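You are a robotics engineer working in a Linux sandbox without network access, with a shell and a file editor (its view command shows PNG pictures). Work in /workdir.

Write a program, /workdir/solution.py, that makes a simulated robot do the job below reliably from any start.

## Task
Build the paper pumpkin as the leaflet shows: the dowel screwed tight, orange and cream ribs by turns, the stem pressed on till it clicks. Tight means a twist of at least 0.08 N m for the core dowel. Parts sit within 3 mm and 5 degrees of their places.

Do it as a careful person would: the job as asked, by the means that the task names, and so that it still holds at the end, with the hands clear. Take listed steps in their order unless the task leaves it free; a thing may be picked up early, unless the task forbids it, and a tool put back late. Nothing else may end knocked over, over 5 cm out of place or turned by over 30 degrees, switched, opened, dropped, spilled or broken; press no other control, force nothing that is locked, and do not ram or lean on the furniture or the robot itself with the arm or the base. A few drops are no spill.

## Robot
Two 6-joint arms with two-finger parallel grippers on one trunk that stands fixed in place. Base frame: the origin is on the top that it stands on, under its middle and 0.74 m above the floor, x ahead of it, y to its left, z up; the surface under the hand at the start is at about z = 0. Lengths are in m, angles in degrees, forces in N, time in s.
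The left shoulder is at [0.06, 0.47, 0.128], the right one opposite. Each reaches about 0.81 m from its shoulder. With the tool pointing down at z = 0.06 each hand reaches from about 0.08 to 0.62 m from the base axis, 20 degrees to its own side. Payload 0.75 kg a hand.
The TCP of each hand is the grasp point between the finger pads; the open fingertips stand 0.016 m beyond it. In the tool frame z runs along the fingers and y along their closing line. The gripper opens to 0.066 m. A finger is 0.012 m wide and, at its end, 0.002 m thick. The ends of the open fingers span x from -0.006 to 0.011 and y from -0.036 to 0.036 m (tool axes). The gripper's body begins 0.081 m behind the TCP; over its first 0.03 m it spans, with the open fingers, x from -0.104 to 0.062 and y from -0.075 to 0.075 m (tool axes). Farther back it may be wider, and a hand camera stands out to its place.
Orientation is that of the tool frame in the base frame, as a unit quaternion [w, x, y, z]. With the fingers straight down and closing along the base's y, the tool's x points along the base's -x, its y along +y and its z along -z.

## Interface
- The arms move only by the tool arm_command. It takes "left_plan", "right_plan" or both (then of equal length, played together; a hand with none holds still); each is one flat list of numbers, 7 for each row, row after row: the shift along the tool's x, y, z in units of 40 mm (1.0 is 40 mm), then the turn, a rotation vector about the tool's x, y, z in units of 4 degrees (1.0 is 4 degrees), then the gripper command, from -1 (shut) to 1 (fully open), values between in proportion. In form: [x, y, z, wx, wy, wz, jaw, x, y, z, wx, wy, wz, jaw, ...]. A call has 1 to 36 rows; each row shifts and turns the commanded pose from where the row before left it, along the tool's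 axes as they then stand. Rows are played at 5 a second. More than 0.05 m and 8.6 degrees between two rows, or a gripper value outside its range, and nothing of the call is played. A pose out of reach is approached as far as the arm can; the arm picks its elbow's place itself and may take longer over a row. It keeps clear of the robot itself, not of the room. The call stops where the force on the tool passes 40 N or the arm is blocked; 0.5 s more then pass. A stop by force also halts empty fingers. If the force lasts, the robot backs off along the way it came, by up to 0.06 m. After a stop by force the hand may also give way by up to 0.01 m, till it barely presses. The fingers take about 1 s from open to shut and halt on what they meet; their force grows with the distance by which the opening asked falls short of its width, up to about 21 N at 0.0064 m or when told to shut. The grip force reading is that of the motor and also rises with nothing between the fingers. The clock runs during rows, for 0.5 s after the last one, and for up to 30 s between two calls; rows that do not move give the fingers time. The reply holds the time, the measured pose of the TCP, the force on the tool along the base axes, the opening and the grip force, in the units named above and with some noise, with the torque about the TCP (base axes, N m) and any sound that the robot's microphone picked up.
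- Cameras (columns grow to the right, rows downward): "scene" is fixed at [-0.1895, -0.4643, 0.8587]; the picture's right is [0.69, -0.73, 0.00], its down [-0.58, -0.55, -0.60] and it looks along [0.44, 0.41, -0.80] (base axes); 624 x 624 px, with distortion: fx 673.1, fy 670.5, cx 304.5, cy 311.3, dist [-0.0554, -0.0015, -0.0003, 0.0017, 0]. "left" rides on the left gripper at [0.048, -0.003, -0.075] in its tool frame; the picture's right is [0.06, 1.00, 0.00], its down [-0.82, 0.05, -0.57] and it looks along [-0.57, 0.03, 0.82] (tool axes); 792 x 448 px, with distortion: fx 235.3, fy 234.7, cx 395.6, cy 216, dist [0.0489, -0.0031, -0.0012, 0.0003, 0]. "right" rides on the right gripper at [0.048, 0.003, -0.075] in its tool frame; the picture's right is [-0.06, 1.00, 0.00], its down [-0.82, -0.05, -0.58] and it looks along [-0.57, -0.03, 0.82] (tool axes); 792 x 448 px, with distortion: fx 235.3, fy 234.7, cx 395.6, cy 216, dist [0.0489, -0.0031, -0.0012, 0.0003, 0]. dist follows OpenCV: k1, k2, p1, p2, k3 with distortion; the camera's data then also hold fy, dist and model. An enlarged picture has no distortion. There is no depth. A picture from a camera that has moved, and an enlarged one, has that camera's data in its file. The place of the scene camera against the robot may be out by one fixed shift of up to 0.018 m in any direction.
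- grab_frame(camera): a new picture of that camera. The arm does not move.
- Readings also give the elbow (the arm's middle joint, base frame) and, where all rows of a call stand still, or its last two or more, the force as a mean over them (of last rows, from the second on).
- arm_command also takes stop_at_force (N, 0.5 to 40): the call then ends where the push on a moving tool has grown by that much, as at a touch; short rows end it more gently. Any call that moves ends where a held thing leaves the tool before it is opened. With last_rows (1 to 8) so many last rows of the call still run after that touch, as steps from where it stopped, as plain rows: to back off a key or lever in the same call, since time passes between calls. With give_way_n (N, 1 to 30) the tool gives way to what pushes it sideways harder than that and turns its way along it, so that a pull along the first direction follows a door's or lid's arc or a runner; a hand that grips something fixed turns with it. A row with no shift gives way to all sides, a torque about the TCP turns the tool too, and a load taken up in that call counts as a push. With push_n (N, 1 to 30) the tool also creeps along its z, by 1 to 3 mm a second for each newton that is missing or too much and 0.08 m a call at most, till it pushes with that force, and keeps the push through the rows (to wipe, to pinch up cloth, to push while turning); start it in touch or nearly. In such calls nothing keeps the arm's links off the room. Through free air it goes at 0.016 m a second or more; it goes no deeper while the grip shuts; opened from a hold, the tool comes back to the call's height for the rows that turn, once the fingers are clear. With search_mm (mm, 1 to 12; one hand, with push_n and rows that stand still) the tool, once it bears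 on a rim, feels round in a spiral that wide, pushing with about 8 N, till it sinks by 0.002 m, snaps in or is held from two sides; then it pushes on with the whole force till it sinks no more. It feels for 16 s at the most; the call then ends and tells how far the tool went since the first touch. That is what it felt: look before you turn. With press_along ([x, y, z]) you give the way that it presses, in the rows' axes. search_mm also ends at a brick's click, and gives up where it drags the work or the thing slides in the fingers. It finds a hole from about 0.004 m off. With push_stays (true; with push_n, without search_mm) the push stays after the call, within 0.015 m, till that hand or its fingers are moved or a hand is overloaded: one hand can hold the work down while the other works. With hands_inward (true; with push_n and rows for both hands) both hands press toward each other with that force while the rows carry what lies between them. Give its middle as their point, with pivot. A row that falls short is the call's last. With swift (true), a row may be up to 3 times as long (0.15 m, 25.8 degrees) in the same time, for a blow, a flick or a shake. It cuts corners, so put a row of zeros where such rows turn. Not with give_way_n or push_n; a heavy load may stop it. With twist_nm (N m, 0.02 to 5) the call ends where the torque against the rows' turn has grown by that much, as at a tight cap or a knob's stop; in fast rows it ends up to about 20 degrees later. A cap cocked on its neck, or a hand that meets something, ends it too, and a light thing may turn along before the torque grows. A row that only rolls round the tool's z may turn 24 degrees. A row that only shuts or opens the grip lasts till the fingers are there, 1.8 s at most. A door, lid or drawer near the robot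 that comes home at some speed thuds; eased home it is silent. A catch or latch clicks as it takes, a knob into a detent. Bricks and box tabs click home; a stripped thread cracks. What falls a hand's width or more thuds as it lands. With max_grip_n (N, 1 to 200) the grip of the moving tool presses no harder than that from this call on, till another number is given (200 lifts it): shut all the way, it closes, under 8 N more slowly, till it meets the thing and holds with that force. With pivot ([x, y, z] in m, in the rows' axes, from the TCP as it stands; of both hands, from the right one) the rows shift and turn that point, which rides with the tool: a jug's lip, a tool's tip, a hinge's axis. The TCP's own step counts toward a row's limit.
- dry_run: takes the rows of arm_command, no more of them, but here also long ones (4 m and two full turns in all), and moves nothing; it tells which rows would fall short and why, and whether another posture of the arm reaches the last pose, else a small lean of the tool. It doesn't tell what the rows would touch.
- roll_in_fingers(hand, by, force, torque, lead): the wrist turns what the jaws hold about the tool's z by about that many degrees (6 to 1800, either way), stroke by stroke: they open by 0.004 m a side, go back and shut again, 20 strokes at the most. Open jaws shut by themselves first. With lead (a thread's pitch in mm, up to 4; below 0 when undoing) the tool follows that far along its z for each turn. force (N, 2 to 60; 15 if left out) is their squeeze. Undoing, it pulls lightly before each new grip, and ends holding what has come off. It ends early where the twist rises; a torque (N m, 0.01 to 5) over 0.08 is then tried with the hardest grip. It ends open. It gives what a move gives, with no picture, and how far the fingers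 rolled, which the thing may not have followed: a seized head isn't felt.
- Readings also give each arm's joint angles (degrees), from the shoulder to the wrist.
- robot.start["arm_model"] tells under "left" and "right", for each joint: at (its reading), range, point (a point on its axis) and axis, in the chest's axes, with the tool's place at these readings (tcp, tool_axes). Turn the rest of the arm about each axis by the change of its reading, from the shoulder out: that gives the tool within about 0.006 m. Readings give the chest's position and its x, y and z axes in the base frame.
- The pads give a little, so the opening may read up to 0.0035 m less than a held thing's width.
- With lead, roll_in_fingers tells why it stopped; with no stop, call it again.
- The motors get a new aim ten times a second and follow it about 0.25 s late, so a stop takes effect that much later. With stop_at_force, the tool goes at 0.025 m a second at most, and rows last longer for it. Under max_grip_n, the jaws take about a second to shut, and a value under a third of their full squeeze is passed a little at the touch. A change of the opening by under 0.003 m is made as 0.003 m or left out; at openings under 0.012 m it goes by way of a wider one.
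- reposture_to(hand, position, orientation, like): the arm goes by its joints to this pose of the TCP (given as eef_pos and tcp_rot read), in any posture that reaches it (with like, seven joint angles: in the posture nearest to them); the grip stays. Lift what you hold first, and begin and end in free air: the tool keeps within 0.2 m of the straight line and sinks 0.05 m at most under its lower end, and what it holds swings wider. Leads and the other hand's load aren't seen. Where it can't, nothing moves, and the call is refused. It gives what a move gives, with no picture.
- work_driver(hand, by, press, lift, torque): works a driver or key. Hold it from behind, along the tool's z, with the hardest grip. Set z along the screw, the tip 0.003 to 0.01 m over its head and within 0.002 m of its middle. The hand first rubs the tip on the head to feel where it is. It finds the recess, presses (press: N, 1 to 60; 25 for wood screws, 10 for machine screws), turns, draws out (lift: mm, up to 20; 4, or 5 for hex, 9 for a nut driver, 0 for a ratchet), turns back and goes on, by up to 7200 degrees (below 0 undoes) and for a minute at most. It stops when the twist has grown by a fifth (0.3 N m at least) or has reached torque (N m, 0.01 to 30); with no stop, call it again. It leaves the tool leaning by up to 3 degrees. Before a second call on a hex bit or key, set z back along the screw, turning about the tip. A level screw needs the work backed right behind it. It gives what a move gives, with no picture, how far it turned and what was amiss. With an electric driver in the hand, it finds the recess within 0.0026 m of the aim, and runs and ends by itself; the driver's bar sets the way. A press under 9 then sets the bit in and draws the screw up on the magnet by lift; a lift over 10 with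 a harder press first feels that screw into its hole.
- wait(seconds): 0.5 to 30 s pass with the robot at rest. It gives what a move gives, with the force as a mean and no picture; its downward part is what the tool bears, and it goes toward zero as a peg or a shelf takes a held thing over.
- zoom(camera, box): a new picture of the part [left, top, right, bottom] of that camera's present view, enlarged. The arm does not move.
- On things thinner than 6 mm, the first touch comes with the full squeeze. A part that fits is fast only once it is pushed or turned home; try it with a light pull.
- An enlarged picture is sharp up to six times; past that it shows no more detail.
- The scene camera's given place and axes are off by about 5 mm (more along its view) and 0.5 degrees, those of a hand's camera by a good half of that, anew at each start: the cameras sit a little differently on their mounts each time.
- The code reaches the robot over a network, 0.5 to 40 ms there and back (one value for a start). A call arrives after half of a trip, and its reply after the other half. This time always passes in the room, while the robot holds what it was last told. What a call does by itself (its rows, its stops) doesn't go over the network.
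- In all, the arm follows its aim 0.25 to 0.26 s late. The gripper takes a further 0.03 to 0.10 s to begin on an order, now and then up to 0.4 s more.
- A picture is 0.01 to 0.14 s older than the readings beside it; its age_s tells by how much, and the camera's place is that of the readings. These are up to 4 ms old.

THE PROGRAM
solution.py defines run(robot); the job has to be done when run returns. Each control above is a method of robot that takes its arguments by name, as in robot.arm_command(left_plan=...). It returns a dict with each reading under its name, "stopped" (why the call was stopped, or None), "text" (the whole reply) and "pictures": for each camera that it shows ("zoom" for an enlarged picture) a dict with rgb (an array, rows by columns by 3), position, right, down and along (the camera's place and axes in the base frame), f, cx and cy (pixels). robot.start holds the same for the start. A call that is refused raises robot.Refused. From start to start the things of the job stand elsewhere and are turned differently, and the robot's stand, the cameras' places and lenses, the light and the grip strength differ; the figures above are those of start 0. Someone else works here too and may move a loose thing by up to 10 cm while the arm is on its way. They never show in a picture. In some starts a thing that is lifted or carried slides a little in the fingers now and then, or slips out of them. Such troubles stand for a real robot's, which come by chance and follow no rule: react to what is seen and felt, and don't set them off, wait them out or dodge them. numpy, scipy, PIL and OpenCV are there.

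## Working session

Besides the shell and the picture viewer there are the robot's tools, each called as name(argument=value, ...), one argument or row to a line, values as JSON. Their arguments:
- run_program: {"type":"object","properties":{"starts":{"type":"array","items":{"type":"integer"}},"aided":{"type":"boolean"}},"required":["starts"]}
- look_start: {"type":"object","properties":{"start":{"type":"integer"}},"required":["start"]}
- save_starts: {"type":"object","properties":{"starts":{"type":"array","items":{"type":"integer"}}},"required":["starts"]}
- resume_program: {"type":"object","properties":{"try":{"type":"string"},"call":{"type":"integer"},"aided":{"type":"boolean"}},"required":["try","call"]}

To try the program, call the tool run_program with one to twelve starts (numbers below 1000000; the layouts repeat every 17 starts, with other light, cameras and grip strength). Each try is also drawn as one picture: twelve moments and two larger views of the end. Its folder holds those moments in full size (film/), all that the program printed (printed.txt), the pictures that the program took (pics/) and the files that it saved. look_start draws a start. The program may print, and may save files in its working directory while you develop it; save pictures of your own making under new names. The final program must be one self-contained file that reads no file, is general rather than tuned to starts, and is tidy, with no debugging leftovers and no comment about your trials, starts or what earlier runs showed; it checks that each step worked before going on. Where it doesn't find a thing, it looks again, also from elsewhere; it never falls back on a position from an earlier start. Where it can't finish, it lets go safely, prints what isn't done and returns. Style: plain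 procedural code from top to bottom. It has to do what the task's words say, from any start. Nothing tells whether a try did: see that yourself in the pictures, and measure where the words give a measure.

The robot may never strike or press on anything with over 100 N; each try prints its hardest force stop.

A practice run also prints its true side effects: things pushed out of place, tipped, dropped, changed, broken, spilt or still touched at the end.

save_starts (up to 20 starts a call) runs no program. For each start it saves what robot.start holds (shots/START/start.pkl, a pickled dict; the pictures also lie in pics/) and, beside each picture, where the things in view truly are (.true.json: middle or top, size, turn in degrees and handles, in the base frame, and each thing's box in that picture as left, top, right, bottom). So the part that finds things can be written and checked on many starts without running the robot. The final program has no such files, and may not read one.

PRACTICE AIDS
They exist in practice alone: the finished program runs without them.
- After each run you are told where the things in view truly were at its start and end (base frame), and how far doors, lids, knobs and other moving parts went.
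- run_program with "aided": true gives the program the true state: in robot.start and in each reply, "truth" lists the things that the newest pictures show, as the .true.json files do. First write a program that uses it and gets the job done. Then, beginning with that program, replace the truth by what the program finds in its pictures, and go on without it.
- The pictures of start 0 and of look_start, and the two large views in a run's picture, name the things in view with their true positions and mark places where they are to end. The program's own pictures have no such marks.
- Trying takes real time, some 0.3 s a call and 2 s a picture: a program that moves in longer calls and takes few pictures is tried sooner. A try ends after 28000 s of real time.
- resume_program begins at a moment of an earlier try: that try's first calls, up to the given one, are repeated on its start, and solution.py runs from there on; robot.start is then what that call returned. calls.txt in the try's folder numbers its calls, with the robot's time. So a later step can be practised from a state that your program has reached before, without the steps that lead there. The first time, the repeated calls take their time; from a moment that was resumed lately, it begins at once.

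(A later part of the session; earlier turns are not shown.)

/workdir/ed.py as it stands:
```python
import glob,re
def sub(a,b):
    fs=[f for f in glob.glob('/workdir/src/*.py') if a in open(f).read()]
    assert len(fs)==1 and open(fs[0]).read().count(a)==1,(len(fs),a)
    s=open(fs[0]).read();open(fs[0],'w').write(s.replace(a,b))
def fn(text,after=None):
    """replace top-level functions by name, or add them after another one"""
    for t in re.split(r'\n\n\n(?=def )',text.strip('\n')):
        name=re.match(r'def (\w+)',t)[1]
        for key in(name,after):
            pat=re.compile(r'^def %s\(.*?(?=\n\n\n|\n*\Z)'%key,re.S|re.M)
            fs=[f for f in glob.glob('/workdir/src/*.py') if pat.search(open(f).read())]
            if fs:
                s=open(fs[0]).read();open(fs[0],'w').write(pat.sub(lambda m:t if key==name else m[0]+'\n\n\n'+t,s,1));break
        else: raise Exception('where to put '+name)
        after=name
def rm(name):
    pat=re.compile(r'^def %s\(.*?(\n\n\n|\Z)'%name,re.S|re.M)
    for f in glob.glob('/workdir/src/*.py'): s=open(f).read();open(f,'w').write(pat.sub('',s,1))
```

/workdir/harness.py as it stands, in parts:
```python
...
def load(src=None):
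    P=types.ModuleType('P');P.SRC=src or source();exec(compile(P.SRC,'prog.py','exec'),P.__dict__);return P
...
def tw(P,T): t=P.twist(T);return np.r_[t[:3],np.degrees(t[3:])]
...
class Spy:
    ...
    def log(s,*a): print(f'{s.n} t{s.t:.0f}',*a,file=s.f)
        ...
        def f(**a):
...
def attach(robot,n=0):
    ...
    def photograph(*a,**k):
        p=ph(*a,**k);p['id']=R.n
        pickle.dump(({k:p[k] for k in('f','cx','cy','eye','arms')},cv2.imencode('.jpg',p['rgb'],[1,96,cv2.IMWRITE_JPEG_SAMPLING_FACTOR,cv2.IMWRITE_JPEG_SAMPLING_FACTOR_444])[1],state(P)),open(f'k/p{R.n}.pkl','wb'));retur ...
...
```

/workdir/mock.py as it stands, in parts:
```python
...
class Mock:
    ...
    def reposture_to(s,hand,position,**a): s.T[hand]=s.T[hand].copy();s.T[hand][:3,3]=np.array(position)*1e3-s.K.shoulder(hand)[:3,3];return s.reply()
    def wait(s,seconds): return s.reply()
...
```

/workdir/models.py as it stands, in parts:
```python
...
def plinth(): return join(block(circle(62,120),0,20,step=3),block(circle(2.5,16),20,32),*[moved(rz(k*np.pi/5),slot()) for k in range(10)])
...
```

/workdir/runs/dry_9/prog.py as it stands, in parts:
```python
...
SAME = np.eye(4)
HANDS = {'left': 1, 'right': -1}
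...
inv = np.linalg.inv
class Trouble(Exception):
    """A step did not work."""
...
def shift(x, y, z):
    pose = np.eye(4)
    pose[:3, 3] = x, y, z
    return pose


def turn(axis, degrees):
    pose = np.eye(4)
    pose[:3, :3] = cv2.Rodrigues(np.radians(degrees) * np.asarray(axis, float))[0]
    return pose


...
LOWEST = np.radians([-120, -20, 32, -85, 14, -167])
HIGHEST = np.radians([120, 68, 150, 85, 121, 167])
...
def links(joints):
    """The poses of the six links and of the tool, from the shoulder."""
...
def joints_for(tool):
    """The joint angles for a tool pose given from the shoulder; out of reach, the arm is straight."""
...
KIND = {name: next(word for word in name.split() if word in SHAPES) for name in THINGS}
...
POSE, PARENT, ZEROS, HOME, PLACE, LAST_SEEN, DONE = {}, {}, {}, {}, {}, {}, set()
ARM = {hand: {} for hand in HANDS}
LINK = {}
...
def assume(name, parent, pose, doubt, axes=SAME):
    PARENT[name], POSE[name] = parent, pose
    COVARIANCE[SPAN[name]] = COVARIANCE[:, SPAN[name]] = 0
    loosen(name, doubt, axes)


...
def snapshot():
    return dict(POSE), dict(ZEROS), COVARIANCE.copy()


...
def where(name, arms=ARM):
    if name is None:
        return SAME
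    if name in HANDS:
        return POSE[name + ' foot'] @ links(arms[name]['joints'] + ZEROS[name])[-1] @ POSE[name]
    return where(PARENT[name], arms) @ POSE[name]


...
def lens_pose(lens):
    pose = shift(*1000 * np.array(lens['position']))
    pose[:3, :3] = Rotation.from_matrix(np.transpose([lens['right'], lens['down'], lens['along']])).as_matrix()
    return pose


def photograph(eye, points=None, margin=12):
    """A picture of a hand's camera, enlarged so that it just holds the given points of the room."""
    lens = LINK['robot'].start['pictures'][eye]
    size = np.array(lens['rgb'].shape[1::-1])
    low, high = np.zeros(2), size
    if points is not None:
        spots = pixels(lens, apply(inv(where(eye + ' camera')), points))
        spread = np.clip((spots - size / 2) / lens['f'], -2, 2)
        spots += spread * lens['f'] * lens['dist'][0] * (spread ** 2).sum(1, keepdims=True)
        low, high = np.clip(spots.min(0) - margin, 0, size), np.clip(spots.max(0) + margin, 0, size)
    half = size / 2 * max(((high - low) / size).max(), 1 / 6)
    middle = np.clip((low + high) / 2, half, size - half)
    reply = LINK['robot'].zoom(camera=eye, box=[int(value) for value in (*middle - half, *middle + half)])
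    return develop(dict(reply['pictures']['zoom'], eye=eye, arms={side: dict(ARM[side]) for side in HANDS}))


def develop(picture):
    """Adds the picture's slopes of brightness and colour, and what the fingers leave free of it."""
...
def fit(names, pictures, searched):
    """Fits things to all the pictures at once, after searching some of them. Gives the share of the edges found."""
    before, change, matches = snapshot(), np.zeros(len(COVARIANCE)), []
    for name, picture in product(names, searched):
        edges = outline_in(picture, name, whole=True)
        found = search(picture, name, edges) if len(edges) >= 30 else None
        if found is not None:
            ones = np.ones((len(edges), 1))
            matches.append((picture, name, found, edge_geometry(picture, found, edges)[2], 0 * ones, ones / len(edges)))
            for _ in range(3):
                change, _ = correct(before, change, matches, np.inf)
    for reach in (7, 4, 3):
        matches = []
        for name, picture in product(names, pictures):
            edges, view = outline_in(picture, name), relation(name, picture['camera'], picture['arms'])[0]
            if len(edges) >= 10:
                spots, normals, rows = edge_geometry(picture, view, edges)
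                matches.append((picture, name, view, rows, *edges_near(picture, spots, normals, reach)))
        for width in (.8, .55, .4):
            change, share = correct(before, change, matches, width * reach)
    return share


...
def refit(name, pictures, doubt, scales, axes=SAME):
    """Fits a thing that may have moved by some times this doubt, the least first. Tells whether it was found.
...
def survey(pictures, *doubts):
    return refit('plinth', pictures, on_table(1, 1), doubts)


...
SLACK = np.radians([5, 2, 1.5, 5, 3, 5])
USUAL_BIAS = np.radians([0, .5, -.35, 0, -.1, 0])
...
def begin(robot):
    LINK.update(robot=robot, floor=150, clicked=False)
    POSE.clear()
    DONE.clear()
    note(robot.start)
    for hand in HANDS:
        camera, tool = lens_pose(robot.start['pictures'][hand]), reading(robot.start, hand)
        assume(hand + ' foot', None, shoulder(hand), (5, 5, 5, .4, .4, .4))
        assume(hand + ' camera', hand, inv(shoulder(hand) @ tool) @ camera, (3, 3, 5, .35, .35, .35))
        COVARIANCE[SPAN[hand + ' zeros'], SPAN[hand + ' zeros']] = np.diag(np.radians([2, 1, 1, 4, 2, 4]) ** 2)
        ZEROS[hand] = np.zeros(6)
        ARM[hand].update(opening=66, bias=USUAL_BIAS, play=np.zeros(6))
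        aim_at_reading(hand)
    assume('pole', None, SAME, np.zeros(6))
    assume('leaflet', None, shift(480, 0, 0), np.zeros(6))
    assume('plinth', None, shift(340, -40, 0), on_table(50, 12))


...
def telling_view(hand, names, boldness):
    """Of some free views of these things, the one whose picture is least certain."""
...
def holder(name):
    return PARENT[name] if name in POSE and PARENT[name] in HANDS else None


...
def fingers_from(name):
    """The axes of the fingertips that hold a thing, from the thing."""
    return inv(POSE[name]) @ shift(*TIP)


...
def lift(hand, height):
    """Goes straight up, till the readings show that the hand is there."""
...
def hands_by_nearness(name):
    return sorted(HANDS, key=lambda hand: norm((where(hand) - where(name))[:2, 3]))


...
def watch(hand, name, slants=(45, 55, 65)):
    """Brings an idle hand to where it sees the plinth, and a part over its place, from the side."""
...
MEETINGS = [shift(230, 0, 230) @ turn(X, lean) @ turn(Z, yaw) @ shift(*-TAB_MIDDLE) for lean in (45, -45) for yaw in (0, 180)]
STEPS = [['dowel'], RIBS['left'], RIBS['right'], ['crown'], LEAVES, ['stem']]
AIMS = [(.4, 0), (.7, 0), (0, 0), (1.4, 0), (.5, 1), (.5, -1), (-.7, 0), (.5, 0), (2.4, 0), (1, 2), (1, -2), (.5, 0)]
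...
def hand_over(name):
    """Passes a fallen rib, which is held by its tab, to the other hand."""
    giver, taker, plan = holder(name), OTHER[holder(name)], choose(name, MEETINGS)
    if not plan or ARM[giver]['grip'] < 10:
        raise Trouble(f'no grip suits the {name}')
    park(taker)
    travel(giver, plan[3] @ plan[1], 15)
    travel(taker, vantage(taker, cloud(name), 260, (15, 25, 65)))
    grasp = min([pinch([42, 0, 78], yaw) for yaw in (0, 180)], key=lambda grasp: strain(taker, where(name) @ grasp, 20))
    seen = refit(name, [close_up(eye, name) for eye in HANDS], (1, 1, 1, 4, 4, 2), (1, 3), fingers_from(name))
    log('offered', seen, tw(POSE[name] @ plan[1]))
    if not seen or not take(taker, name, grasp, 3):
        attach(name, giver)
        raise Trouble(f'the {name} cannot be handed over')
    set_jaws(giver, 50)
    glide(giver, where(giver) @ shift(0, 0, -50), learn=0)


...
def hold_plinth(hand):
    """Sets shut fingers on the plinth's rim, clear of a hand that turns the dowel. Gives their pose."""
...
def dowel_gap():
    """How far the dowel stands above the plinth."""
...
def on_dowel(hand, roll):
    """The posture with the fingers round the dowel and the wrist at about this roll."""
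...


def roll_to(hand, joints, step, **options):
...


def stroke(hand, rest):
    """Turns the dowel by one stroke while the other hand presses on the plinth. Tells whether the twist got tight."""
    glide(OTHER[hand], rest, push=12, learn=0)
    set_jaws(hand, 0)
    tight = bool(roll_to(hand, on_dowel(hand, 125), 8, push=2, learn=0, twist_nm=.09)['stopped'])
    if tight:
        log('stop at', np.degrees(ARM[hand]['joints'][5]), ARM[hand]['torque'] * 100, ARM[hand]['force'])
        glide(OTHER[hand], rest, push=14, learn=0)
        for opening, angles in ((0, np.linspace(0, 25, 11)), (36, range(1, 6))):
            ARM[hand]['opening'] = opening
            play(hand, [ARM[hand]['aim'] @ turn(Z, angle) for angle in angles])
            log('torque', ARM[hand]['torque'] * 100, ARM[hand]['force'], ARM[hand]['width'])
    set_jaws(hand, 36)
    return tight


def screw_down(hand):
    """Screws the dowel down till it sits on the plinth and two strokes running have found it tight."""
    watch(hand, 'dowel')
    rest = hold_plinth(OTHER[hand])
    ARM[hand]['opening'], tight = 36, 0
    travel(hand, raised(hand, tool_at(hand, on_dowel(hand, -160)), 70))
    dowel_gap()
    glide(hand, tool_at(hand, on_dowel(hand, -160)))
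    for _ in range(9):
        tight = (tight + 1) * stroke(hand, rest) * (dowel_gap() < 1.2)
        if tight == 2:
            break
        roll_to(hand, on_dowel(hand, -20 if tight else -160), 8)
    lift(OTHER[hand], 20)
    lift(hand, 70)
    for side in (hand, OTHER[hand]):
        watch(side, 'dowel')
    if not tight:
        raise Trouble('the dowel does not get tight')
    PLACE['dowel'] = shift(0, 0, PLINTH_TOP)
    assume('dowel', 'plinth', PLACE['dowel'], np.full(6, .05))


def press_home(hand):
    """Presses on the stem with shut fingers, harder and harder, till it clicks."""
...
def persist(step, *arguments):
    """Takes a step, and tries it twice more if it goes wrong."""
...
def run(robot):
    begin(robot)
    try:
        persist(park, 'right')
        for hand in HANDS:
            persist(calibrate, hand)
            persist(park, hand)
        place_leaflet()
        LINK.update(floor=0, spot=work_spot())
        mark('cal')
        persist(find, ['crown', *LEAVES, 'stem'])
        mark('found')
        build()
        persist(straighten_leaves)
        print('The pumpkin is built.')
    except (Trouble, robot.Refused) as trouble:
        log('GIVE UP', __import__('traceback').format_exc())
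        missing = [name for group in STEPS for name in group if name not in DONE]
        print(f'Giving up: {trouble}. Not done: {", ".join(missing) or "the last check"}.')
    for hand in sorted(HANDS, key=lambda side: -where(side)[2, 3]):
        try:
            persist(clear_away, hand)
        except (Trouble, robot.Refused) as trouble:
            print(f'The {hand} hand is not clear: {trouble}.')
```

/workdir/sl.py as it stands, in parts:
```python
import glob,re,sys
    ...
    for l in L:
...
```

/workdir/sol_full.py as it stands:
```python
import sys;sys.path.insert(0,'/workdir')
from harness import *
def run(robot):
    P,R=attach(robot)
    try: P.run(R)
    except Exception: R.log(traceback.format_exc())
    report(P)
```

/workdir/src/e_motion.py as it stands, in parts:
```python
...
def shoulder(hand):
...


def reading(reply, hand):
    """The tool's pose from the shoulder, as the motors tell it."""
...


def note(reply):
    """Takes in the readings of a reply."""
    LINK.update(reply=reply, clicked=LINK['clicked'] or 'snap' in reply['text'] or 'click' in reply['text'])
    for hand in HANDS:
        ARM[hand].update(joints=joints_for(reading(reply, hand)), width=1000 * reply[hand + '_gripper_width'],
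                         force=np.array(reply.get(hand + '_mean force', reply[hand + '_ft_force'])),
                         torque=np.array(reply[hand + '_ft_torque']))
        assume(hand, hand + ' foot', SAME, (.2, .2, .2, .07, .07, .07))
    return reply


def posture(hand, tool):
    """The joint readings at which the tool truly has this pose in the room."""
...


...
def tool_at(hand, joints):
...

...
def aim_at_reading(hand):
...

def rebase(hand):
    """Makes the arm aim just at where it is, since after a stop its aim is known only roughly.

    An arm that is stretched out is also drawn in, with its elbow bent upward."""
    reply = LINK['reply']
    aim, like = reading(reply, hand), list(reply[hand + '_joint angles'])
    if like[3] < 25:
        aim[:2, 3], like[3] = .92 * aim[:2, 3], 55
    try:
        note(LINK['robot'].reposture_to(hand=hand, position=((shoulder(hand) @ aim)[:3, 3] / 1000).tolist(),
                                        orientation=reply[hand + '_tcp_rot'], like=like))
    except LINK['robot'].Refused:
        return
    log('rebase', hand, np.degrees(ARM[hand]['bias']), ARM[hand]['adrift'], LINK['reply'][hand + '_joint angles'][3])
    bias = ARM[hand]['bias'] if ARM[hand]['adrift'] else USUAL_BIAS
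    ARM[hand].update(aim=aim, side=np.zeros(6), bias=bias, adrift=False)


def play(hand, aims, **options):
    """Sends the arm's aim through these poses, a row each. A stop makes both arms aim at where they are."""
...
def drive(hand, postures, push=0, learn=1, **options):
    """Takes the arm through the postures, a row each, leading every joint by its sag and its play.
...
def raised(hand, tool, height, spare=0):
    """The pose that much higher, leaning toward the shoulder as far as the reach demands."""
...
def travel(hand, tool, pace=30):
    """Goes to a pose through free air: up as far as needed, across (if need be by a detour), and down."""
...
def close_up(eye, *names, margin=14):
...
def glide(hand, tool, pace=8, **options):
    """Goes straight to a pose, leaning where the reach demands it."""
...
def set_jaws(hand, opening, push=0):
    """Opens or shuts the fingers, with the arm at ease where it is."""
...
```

View /workdir/v/a.png

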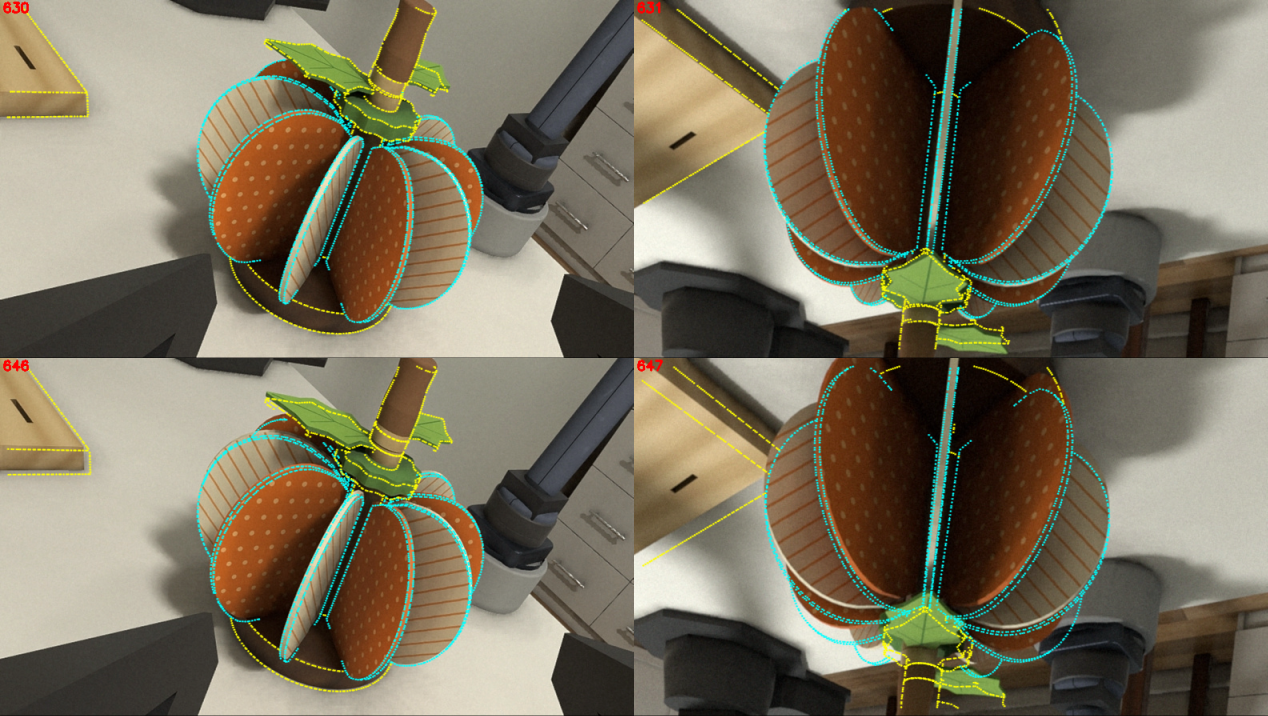

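```bash
cd /workdir && python3 - <<'E'
from ed import *
fn('''
def rebase(hand):
    """Makes the arm aim just at where it is, since after a stop its aim is known only roughly."""
    reply = LINK['reply']
    try:
        note(LINK['robot'].reposture_to(hand=hand, position=reply[hand + '_eef_pos'],
                                        orientation=reply[hand + '_tcp_rot'], like=reply[hand + '_joint angles']))
    except LINK['robot'].Refused:
        return
    log('rebase', hand, np.degrees(ARM[hand]['bias']), ARM[hand]['adrift'])
    bias = ARM[hand]['bias'] if ARM[hand]['adrift'] else USUAL_BIAS
    ARM[hand].update(aim=reading(reply, hand), side=np.zeros(6), bias=bias, adrift=False)
''')
sub('''        ARM[hand].update(opening=66, bias=USUAL_BIAS, play=np.zeros(6))
        aim_at_reading(hand)
''','''        ARM[hand].update(aim=tool, opening=66, bias=USUAL_BIAS, play=np.zeros(6), side=np.zeros(6), adrift=False,
                         mount=POSE[hand + ' camera'])
''')
fn('''
def bend_elbow(hand):
    """Bends a stretched elbow the right way: with the wrist at its end, only that tips the hand further in."""
    if LINK['reply'][hand + '_joint angles'][3] < 20:
        joints = ARM[hand]['joints'].copy()
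        joints[[1, 2, 4]] = joints[1] + (joints[2] - LOWEST[2]) / 2, LOWEST[2] - SLACK[2], HIGHEST[4] + SLACK[4]
        drive(hand, [joints] * 8, learn=0)
        log('bent', LINK['reply'][hand + '_joint angles'], np.degrees(joints))
    if LINK['reply'][hand + '_joint angles'][3] < 20:
        raise Trouble(f'the {hand} elbow does not bend')
''',after='begin')
sub('''    return develop(dict(reply['pictures']['zoom'], eye=eye, arms={side: dict(ARM[side]) for side in HANDS}))''',
'''    picture = reply['pictures']['zoom']
    before = ARM[eye]['joints']  # log
    ARM[eye]['joints'] = joints_for(inv(shoulder(eye)) @ lens_pose(picture) @ inv(ARM[eye]['mount']))
    if abs(ARM[eye]['joints'] - before).max() > LINK.get('tell', .006): log('crept', eye, np.degrees(ARM[eye]['joints'] - before))
    return develop(dict(picture, eye=eye, arms={side: dict(ARM[side]) for side in HANDS}))''')
fn('''
def both_views(*names):
    """Close pictures of these things by both hands, the farther one first."""
    first, second = (close_up(eye, *names) for eye in hands_by_nearness(names[-1])[::-1])
    return [dict(first, arms=second['arms']), second]


def inspect(name, doubt, unsure=1):
    """Sees with both hands' cameras where the plinth and a part are. Tells whether the part was found."""
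    pictures = both_views('plinth', name)
    if not survey(pictures, 2 * unsure, 6, 30):
        raise Trouble('the plinth is not where it was')
    if KIND[name] not in ('rib', 'dowel'):
        pictures = both_views(name)
    return refit(name, pictures, doubt, sorted({unsure, 1, 2.5}), fingers_from(name) if holder(name) else SAME)
''',after='watch')
sub("refit(name, [close_up(eye, name) for eye in HANDS], (1, 1, 1, 4, 4, 2)","refit(name, both_views(name), (1, 1, 1, 4, 4, 2)")
sub('''        persist(park, 'right')
''','''        for hand in HANDS:
            persist(bend_elbow, hand)
        persist(park, 'right')
''')
E
cat > solution.py <<'E'
import sys;sys.path.insert(0,'/workdir')
from harness import *
def run(robot):
    P,R=attach(robot)
    try:
        P.begin(R);P.LINK['tell']=0
        for h in P.HANDS:P.persist(P.bend_elbow,h)
        for i in range(3):
            T=P.telling_view('left',['plinth'],.2+.3*i);P.travel('left',T,40);R.log(P.LINK['reply']['left_joint angles'],np.degrees(P.posture('left',T)));P.photograph('left')
        time.sleep(20);P.photograph('left')
    except Exception: R.log(traceback.format_exc())
E
```

```text
(no output)
```

run_program(
  starts=[900000,1],
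)

```text
start 900000: the program ran to its end; ended at 28 s after 8 calls; force stops 0; side effects: none; picture: runs/050_start900000/film.png
truly, at the start (base frame, m): pumpkin plinth middle [0.28, -0.028, 0.016], turned -66.0 degrees; orange pumpkin rib middle [0.237, 0.158, 0.062], turned -90.0 degrees; cream pumpkin rib middle [0.237, -0.248, 0.062], turned -90.0 degrees; orange pumpkin rib middle [0.28, 0.158, 0.062], turned -90.0 degrees; cream pumpkin rib middle [0.28, -0.248, 0.062], turned -90.0 degrees; orange pumpkin rib middle [0.323, 0.158, 0.062], turned -90.0 degrees; cream pumpkin rib middle [0.323, -0.248, 0.062], turned -90.0 degrees; orange pumpkin rib middle [0.366, 0.158, 0.062], turned -90.0 degrees; cream pumpkin rib middle [0.366, -0.248, 0.062], turned -90.0 degrees; orange pumpkin rib middle [0.409, 0.158, 0.062], turned -90.0 degrees; cream pumpkin rib middle [0.409, -0.248, 0.062], turned -90.0 degrees; pumpkin crown middle [0.402, 0.326, 0.018], turned 22.0 degrees; pumpkin leaf middle [0.205, -0.38, 0.014], turned -53.0 degrees; pumpkin leaf middle [0.323, -0.353, 0.022], turned -90.0 degrees; core dowel middle [0.368, 0.27, 0.07], turned 90.0 degrees; pumpkin stem middle [0.396, -0.428, 0.017], turned 126.0 degrees
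truly, at the end (base frame, m): pumpkin plinth middle [0.28, -0.028, 0.016], turned -66.0 degrees; orange pumpkin rib middle [0.237, 0.158, 0.062], turned -90.0 degrees; cream pumpkin rib middle [0.237, -0.248, 0.062], turned -90.0 degrees; orange pumpkin rib middle [0.28, 0.158, 0.062], turned -90.0 degrees; cream pumpkin rib middle [0.28, -0.248, 0.062], turned -90.0 degrees; orange pumpkin rib middle [0.323, 0.158, 0.062], turned -90.0 degrees; cream pumpkin rib middle [0.323, -0.248, 0.062], turned -90.0 degrees; orange pumpkin rib middle [0.366, 0.158, 0.062], turned -90.0 degrees; cream pumpkin rib middle [0.366, -0.248, 0.062], turned -90.0 degrees; orange pumpkin rib middle [0.409, 0.158, 0.062], turned -90.0 degrees; cream pumpkin rib middle [0.409, -0.248, 0.062], turned -90.0 degrees; pumpkin crown middle [0.402, 0.326, 0.018], turned 22.0 degrees; pumpkin leaf middle [0.205, -0.38, 0.014], turned -53.0 degrees; pumpkin leaf middle [0.323, -0.353, 0.022], turned -90.0 degrees; core dowel middle [0.368, 0.27, 0.07], turned 90.0 degrees; pumpkin stem middle [0.396, -0.428, 0.017], turned 126.0 degrees

start 1: the program ran to its end; ended at 29 s after 8 calls; force stops 0; side effects: none; picture: runs/050_start1/film.png
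truly, at the start (base frame, m): pumpkin plinth middle [0.309, -0.056, 0.016], turned -103.0 degrees; orange pumpkin rib middle [0.237, 0.142, 0.062], turned -88.0 degrees; cream pumpkin rib middle [0.221, -0.268, 0.062], turned -81.0 degrees; orange pumpkin rib middle [0.28, 0.144, 0.062], turned -88.0 degrees; cream pumpkin rib middle [0.264, -0.261, 0.062], turned -81.0 degrees; orange pumpkin rib middle [0.323, 0.145, 0.062], turned -88.0 degrees; cream pumpkin rib middle [0.306, -0.254, 0.062], turned -81.0 degrees; orange pumpkin rib middle [0.366, 0.146, 0.062], turned -88.0 degrees; cream pumpkin rib middle [0.349, -0.248, 0.062], turned -81.0 degrees; orange pumpkin rib middle [0.409, 0.148, 0.062], turned -88.0 degrees; cream pumpkin rib middle [0.391, -0.241, 0.062], turned -81.0 degrees; pumpkin crown middle [0.24, 0.311, 0.018], turned -3.0 degrees; pumpkin leaf middle [0.245, -0.444, 0.014], turned -83.0 degrees; pumpkin leaf middle [0.322, -0.358, 0.022], turned -81.0 degrees; core dowel middle [0.364, 0.259, 0.07], turned 92.0 degrees; pumpkin stem middle [0.482, -0.39, 0.017], turned 81.0 degrees
truly, at the end (base frame, m): pumpkin plinth middle [0.309, -0.056, 0.016], turned -103.0 degrees; orange pumpkin rib middle [0.237, 0.142, 0.062], turned -88.0 degrees; cream pumpkin rib middle [0.221, -0.268, 0.062], turned -81.0 degrees; orange pumpkin rib middle [0.28, 0.144, 0.062], turned -88.0 degrees; cream pumpkin rib middle [0.264, -0.261, 0.062], turned -81.0 degrees; orange pumpkin rib middle [0.323, 0.145, 0.062], turned -88.0 degrees; cream pumpkin rib middle [0.306, -0.254, 0.062], turned -81.0 degrees; orange pumpkin rib middle [0.366, 0.146, 0.062], turned -88.0 degrees; cream pumpkin rib middle [0.349, -0.248, 0.062], turned -81.0 degrees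; orange pumpkin rib middle [0.409, 0.148, 0.062], turned -88.0 degrees; cream pumpkin rib middle [0.391, -0.241, 0.062], turned -81.0 degrees; pumpkin crown middle [0.24, 0.311, 0.018], turned -3.0 degrees; pumpkin leaf middle [0.245, -0.444, 0.014], turned -83.0 degrees; pumpkin leaf middle [0.322, -0.358, 0.022], turned -81.0 degrees; core dowel middle [0.364, 0.259, 0.07], turned 92.0 degrees; pumpkin stem middle [0.482, -0.39, 0.017], turned 81.0 degrees
```

```bash
cd /workdir && cat runs/050*/log.txt | cut -c1-220
```

```text
1 t3 bent [64.3, 38.6, 0.0, 31.8, -0.1, 123.5, 64.2] [-64.4  40.   30.5  -0.  124.  -64.4]
2 t5 [58.9, 24.3, 0.0, 40.8, 4.0, 101.6, 31.7] [-58.9   25.32  40.52  -3.91 101.61 -31.6 ]
3 t5 crept left [ 0.03 -0.02  0.09 -0.   -0.04  0.05]
4 t6 [65.3, 20.0, 0.0, 52.1, -5.0, 93.6, 12.6] [-65.34  20.79  51.45   4.97  93.8  -12.52]
5 t6 crept left [ 0.07  0.05 -0.02  0.01  0.01  0.02]
6 t9 [42.6, 33.2, 0.0, 37.0, 25.1, 103.4, 23.4] [-42.84  33.6   36.99 -24.69 103.22 -23.66]
7 t9 crept left [ 0.01  0.02 -0.03  0.09  0.04 -0.06]
8 t9 crept left [ 0.14  0.22 -0.01 -0.15 -0.11 -0.04]
1 t3 bent [64.3, 40.7, 0.0, 30.2, 0.1, 124.6, 64.3] [-64.42  41.1   30.5    0.03 124.   -64.41]
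2 t5 [58.8, 25.1, 0.0, 39.8, 4.2, 102.3, 31.8] [-58.93  25.82  39.66  -3.91 101.99 -31.65]
3 t5 crept left [-0.05 -0.08  0.07  0.02 -0.16 -0.11]
4 t6 [65.3, 20.7, 0.0, 51.0, -5.0, 94.1, 12.4] [-65.41  21.13  50.89   4.99  94.03 -12.58]
5 t6 crept left [-0.09 -0.09  0.13 -0.02 -0.19 -0.12]
6 t8 [43.8, 24.8, 0.0, 60.6, 24.6, 84.4, -12.2] [-43.75  25.16  60.72 -24.71  84.36  12.32]
7 t8 crept left [ 0.03 -0.08  0.21 -0.29 -0.14  0.07]
8 t8 crept left [ 0.21  0.33  0.61 -0.41 -0.32  0.27]
```

```bash
cd /workdir && ls runs/048_start204/pics | head -5; ls runs/048_start204/pics | wc -l; ls runs/048_start204/k/p* | wc -l; cat runs/048_start204/pics/$(ls runs/048_start204/pics | grep zoom.json | head -1); df -h /workdir | tail -1
```

```text
000_left.json
000_left.png
000_right.json
000_right.png
000_scene.json
580
287
{"position": [0.2122, 0.063, 0.3215], "right": [0.5553, 0.8311, -0.029], "down": [0.5188, -0.3189, 0.7932], "along": [0.65, -0.4554, -0.6083], "f": 243.3, "cx": 396.0, "cy": 215.4, "age_s": 0.12}/dev/vda        252G   23G   59G  29% /
```

```bash
cd /workdir && cat > /tmp/c.py <<'E'
import sys;sys.path.insert(0,'/workdir')
from harness import *
import json
P=load()
for st in(204,205,206,209):
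    d=f'/workdir/runs/048_start{st}'
    ids=sorted(int(f.split('/p')[-1][:-4]) for f in glob.glob(d+'/k/p*.pkl'));js=sorted(glob.glob(d+'/pics/*zoom.json'))
    tm={int(l.split()[0]):float(l.split()[1]) for l in open(d+'/calls.txt')}
    M={'left':[],'right':[]}
    for n,j in zip(ids,js):
        p=pickle.load(open(f'{d}/k/p{n}.pkl','rb'))[0];h=p['eye'];k=n
        while k in ids:k-=1
        J=json.load(open(j))
        M[h].append((P.inv(P.shoulder(h)@P.links(p['arms'][h]['joints'])[-1])@P.lens_pose(J),tm[n]-tm[k],J['age_s']))
    for h in M:
        T=np.array([tw(P,m@P.inv(M[h][0][0])) for m,_,_ in M[h]]);dt=np.array([t for _,t,_ in M[h]]);T-=np.median(T,0)
        print(st,h,'age',np.ptp([a for *_,a in M[h]]).round(2),np.mean([a for *_,a in M[h]]).round(2),*[(a,int(s.sum()),np.sqrt((T[s]**2).mean(0))) for a,b in((0,.15),(.15,1),(1,10)) if (s:=(dt>=a)&(dt<b)).any()])
E
python3 /tmp/c.py | sed 's/array//g'
```

```text
204 left age 0.03 0.12 (0, 108, ([0.46, 0.54, 0.39, 0.06, 0.06, 0.06])) (0.15, 3, ([0.12, 0.07, 0.46, 0.03, 0.05, 0.09])) (1, 16, ([0.3 , 0.21, 0.44, 0.07, 0.05, 0.05]))
204 right age 0.03 0.12 (0, 129, ([0.39, 0.37, 0.27, 0.07, 0.06, 0.05])) (0.15, 3, ([0.84, 0.47, 0.26, 0.03, 0.15, 0.08])) (1, 16, ([0.53, 0.53, 0.96, 0.16, 0.12, 0.09]))
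205 left age 0.03 0.12 (0, 116, ([0.41, 0.43, 0.31, 0.09, 0.09, 0.07])) (0.15, 3, ([0.27, 0.38, 0.25, 0.09, 0.08, 0.06])) (1, 17, ([0.45, 0.39, 0.45, 0.13, 0.1 , 0.14]))
205 right age 0.03 0.12 (0, 123, ([0.29, 0.28, 0.2 , 0.09, 0.08, 0.06])) (0.15, 4, ([0.35, 0.35, 0.11, 0.06, 0.06, 0.13])) (1, 16, ([0.47, 0.4 , 0.78, 0.12, 0.08, 0.11]))
206 left age 0.03 0.03 (0, 103, ([0.57, 0.47, 0.4 , 0.06, 0.06, 0.05])) (0.15, 3, ([0.36, 0.36, 0.42, 0.03, 0.04, 0.01])) (1, 21, ([0.39, 0.42, 0.62, 0.07, 0.07, 0.06]))
206 right age 0.03 0.04 (0, 110, ([0.29, 0.31, 0.27, 0.06, 0.06, 0.05])) (0.15, 3, ([1.  , 0.55, 0.54, 0.05, 0.14, 0.28])) (1, 21, ([0.9 , 0.43, 0.82, 0.12, 0.13, 0.21]))
209 left age 0.03 0.09 (0, 101, ([0.47, 0.65, 0.29, 0.06, 0.06, 0.05])) (0.15, 6, ([0.49, 0.27, 0.19, 0.04, 0.05, 0.03])) (1, 17, ([0.36, 0.39, 0.27, 0.05, 0.05, 0.03]))
209 right age 0.03 0.09 (0, 103, ([0.31, 0.32, 0.3 , 0.06, 0.05, 0.05])) (0.15, 11, ([0.29, 0.34, 0.26, 0.06, 0.05, 0.06])) (1, 18, ([0.43, 0.48, 0.48, 0.13, 0.07, 0.1 ]))
```

```bash
cd /workdir && python3 - <<'E'
from ed import *
sub('''    picture = reply['pictures']['zoom']
    before = ARM[eye]['joints']  # log
    ARM[eye]['joints'] = joints_for(inv(shoulder(eye)) @ lens_pose(picture) @ inv(ARM[eye]['mount']))
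    if abs(ARM[eye]['joints'] - before).max() > LINK.get('tell', .006): log('crept', eye, np.degrees(ARM[eye]['joints'] - before))
    return develop(dict(picture, eye=eye, arms={side: dict(ARM[side]) for side in HANDS}))''',
'''    return develop(dict(reply['pictures']['zoom'], eye=eye, arms={side: dict(ARM[side]) for side in HANDS}))''')
sub('''    """A picture of a hand's camera, enlarged so that it just holds the given points of the room."""
''','''    """A picture of a hand's camera, enlarged so that it just holds the given points of the room.

    The arms creep while the program computes, so stale readings are taken anew."""
    if LINK['stale']:
        note(LINK['robot'].wait(seconds=.5))
''')
sub('''side=np.zeros(6), adrift=False,
                         mount=POSE[hand + ' camera'])''','''side=np.zeros(6), adrift=False)''')
sub('''    LINK.update(reply=reply, clicked=''','''    LINK.update(reply=reply, stale=False, clicked=''')
sub('''    before, change, matches = snapshot(), np.zeros(len(COVARIANCE)), []
''','''    before, change, matches = snapshot(), np.zeros(len(COVARIANCE)), []
    LINK['stale'] = True
''')
fn('''
def both_views(*names):
    """Close pictures of these things by both hands, the farther one first."""
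    return [close_up(eye, *names) for eye in hands_by_nearness(names[-1])[::-1]]
''')
E
for s in 200 201 202 203 204 205 206 207 208 209 210 900000; do echo "$s: $(python3 lg.py 048_start$s | sed -n '/ hold /,/done dowel/p' | grep -E "stroke|torque \[.*1[5-9]\.?[0-9]?$|stop at" | sed -E 's/.*stroke \[[^ ]+ [^ ]+ ([^ ]+) .*yaw ([^ ]+) .*\] \[[^ ]+ [^ ]+ ([^ ]+)\]/z\1,y\2,f\3/; s/.*stop at ([^ ]+) \[[^ ]+ [^ ]+ ([^ ]+)\] .*/S\1(\2)/; s/.*torque \[[^ ]+ [^ ]+ ([^ ]+)\] .*/T\1/' | tr '\n' ' ')"; done
```

```text
200: z23.6,y7.2,f8.9 z23.0,y6.8,f6.4 z22.1,y6.4,f14.0 z20.8,y6.9,f16.9 S59.3(-16) T15 z20.3,y5.5,f12 S-16.2(-9) T17 z20.2,y6.2,f11.3 
201: z23.1,y10.0,f10.6 z23.1,y10.4,f17.6 z22.3,y10.6,f20.9 z21.6,y11.0,f16.2 z20.7,y11.5,f19.7 S-85.9(-12) T17 z20.3,y11.0,f16.8 S-15.7(2) T10 z20.5,y8.4,f10.4 
202: z23.7,y3.5,f7.3 z22.8,y3.1,f19.5 z21.9,y3.3,f18.6 z21.0,y3.5,f18.2 S86.7(-20) T29 z20.4,y3.0,f12.9 S-17.5(-13) T25 z20.3,y2.5,f12.9 
203: z23.2,y-6.8,f9 z22.7,y-9.6,f9.0 z21.8,y-10.0,f15.3 z21.1,y-10.8,f18.5 S77.6(-11) T17 z20.4,y-11.1,f14.3 S-19.5(-2) T18 z20.4,y-9.3,f15.8 
204: z23.8,y2.0,f8 z23.2,y2.6,f17.5 z22.3,y2.5,f10.6 z21.5,y3.1,f16.8 S84.6(-16) T16 z20.8,y2.4,f8.9 S-3.3(-5) T13 z21.1,y-4.4,f12.1 
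205: z23.0,y5.2,f6.6 z23.8,y5.0,f13.1 z22.8,y6.4,f16.8 z22.0,y6.6,f19.2 z21.1,y7.6,f17.3 S58.4(-13) T15 z20.5,y6.9,f13.6 S-5.5(-14) T22 z20.2,y6.7,f12.8 
206: z23.0,y-15.1,f6.9 z22.6,y-14.4,f15.0 z21.8,y-13.9,f16.5 z21.1,y-13.4,f17.4 S67.7(-15) T23 z20.6,y-14.0,f15.9 S-16.2(-8) T20 z20.4,y-15.0,f15 
207: z23.1,y6.2,f10.6 z22.6,y6.5,f17.0 z21.8,y6.7,f17.3 z21.1,y6.9,f20.7 S70.3(-16) T14 z20.4,y6.4,f17.1 S-19.8(-9) T20 z20.2,y7.6,f16.3 
208: z23.2,y-0.9,f6.7 z22.5,y-1.8,f18.2 z21.8,y-2.4,f15.4 z21.0,y-2.6,f6.9 S57.8(-17) T18 z20.5,y-3.6,f12.1 S-18.5(-8) T16 z20.4,y-3.2,f9.6 
209: z23.3,y-2.3,f6.1 z22.7,y-0.9,f14.0 z21.9,y0.3,f16 z21.1,y1.2,f18.6 S67.7(-14) T23 z20.3,y-1.6,f-4.1 S52.7(0) T4 z20.5,y-18.7,f-2.8 
210: z23.2,y-8.0,f10.7 z22.6,y-6.9,f16.4 z21.7,y-7.0,f19.4 z21.0,y-7.5,f16.3 S56.8(-17) T19 z20.4,y-10.3,f6.6 S-19.9(-4) T23 z20.3,y-19.2,f2.5 
900000: z23.2,y6.5,f10.6 z22.7,y5.8,f15.6 z21.8,y5.7,f17.5 z21.1,y6.2,f15.8 S61.7(-16) T18 z20.4,y5.7,f13.8 S-17.9(-8) T18 z20.4,y8.1,f13.7 
```

```bash
cd /workdir && python3 - <<'E'
from ed import *
fn('''
def stroke(hand, rest):
    """Turns the dowel by one stroke while the other hand presses on the plinth. Tells whether the twist got tight."""
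    glide(OTHER[hand], rest, push=12, learn=0)
    set_jaws(hand, 0)
    tight = bool(roll_to(hand, on_dowel(hand, 125), 8, push=2, learn=0, twist_nm=TIGHT)['stopped'])
    if tight:
        log('stop at', np.degrees(ARM[hand]['joints'][5]), ARM[hand]['torque'] * 100, ARM[hand]['force'])
        glide(OTHER[hand], rest, push=14, learn=0)
        play(hand, [ARM[hand]['aim'] @ turn(Z, angle) for angle in np.linspace(0, 25, 11)])
        log('torque', ARM[hand]['torque'] * 100, ARM[hand]['force'], ARM[hand]['width'])
        tight, ARM[hand]['opening'] = abs(ARM[hand]['torque'][2]) >= TIGHT, 36
        play(hand, [ARM[hand]['aim'] @ turn(Z, angle) for angle in range(1, 6)])
    set_jaws(hand, 36)
    return tight


def screw_down(hand):
    """Screws the dowel down till it sits on the plinth and two strokes have found it tight."""
    helper = OTHER[hand]
    watch(hand, 'dowel')
    rest, centre = hold_plinth(helper), where('plinth')[:3, 3]
    ARM[hand]['opening'], tight = 36, 0
    travel(hand, raised(hand, tool_at(hand, on_dowel(hand, -160)), 70))
    dowel_gap()
    glide(hand, tool_at(hand, on_dowel(hand, -160)))
    for _ in range(11):
        drift = where('plinth')[:3, 3] - centre
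        if norm(drift) > 7:
            rest, centre = shift(*drift) @ rest, centre + drift
            lift(helper, 14)
            glide(helper, raised(helper, rest, 8))
            glide(helper, rest, 4, push=3, learn=0)
        seated = stroke(hand, rest) * (dowel_gap() < 1.4)
        tight += seated
        if tight == 2:
            break
        roll_to(hand, on_dowel(hand, -20 if seated else -160), 8)
    lift(helper, 20)
    lift(hand, 70)
    for side in (hand, helper):
        watch(side, 'dowel')
    if not tight:
        raise Trouble('the dowel does not get tight')
    PLACE['dowel'] = shift(0, 0, PLINTH_TOP)
    assume('dowel', 'plinth', PLACE['dowel'], np.full(6, .05))
''')
sub('''STEPS = [['dowel'],''','''TIGHT = .09
STEPS = [['dowel'],''')
E
cp sol_full.py solution.py; python3 sl.py '048*' | cut -c1-250
```

```text
048_start200 17 
048_start201 17 
048_start202 17 
048_start203 16 cr(-0,6,2d)
048_start204 17 or(-0,-3,0d)
048_start205 16 cr(0,5,2d)
048_start206 16 
048_start207 16 or(-1,7,3d) or(-1,6,2d) or(-1,4,2d) cr(-0,3,0d) cr(-1,11,5d)
048_start208 16 le(-3,-1,0d)
048_start209 17 
048_start210 18 
048_start900000 16 
```

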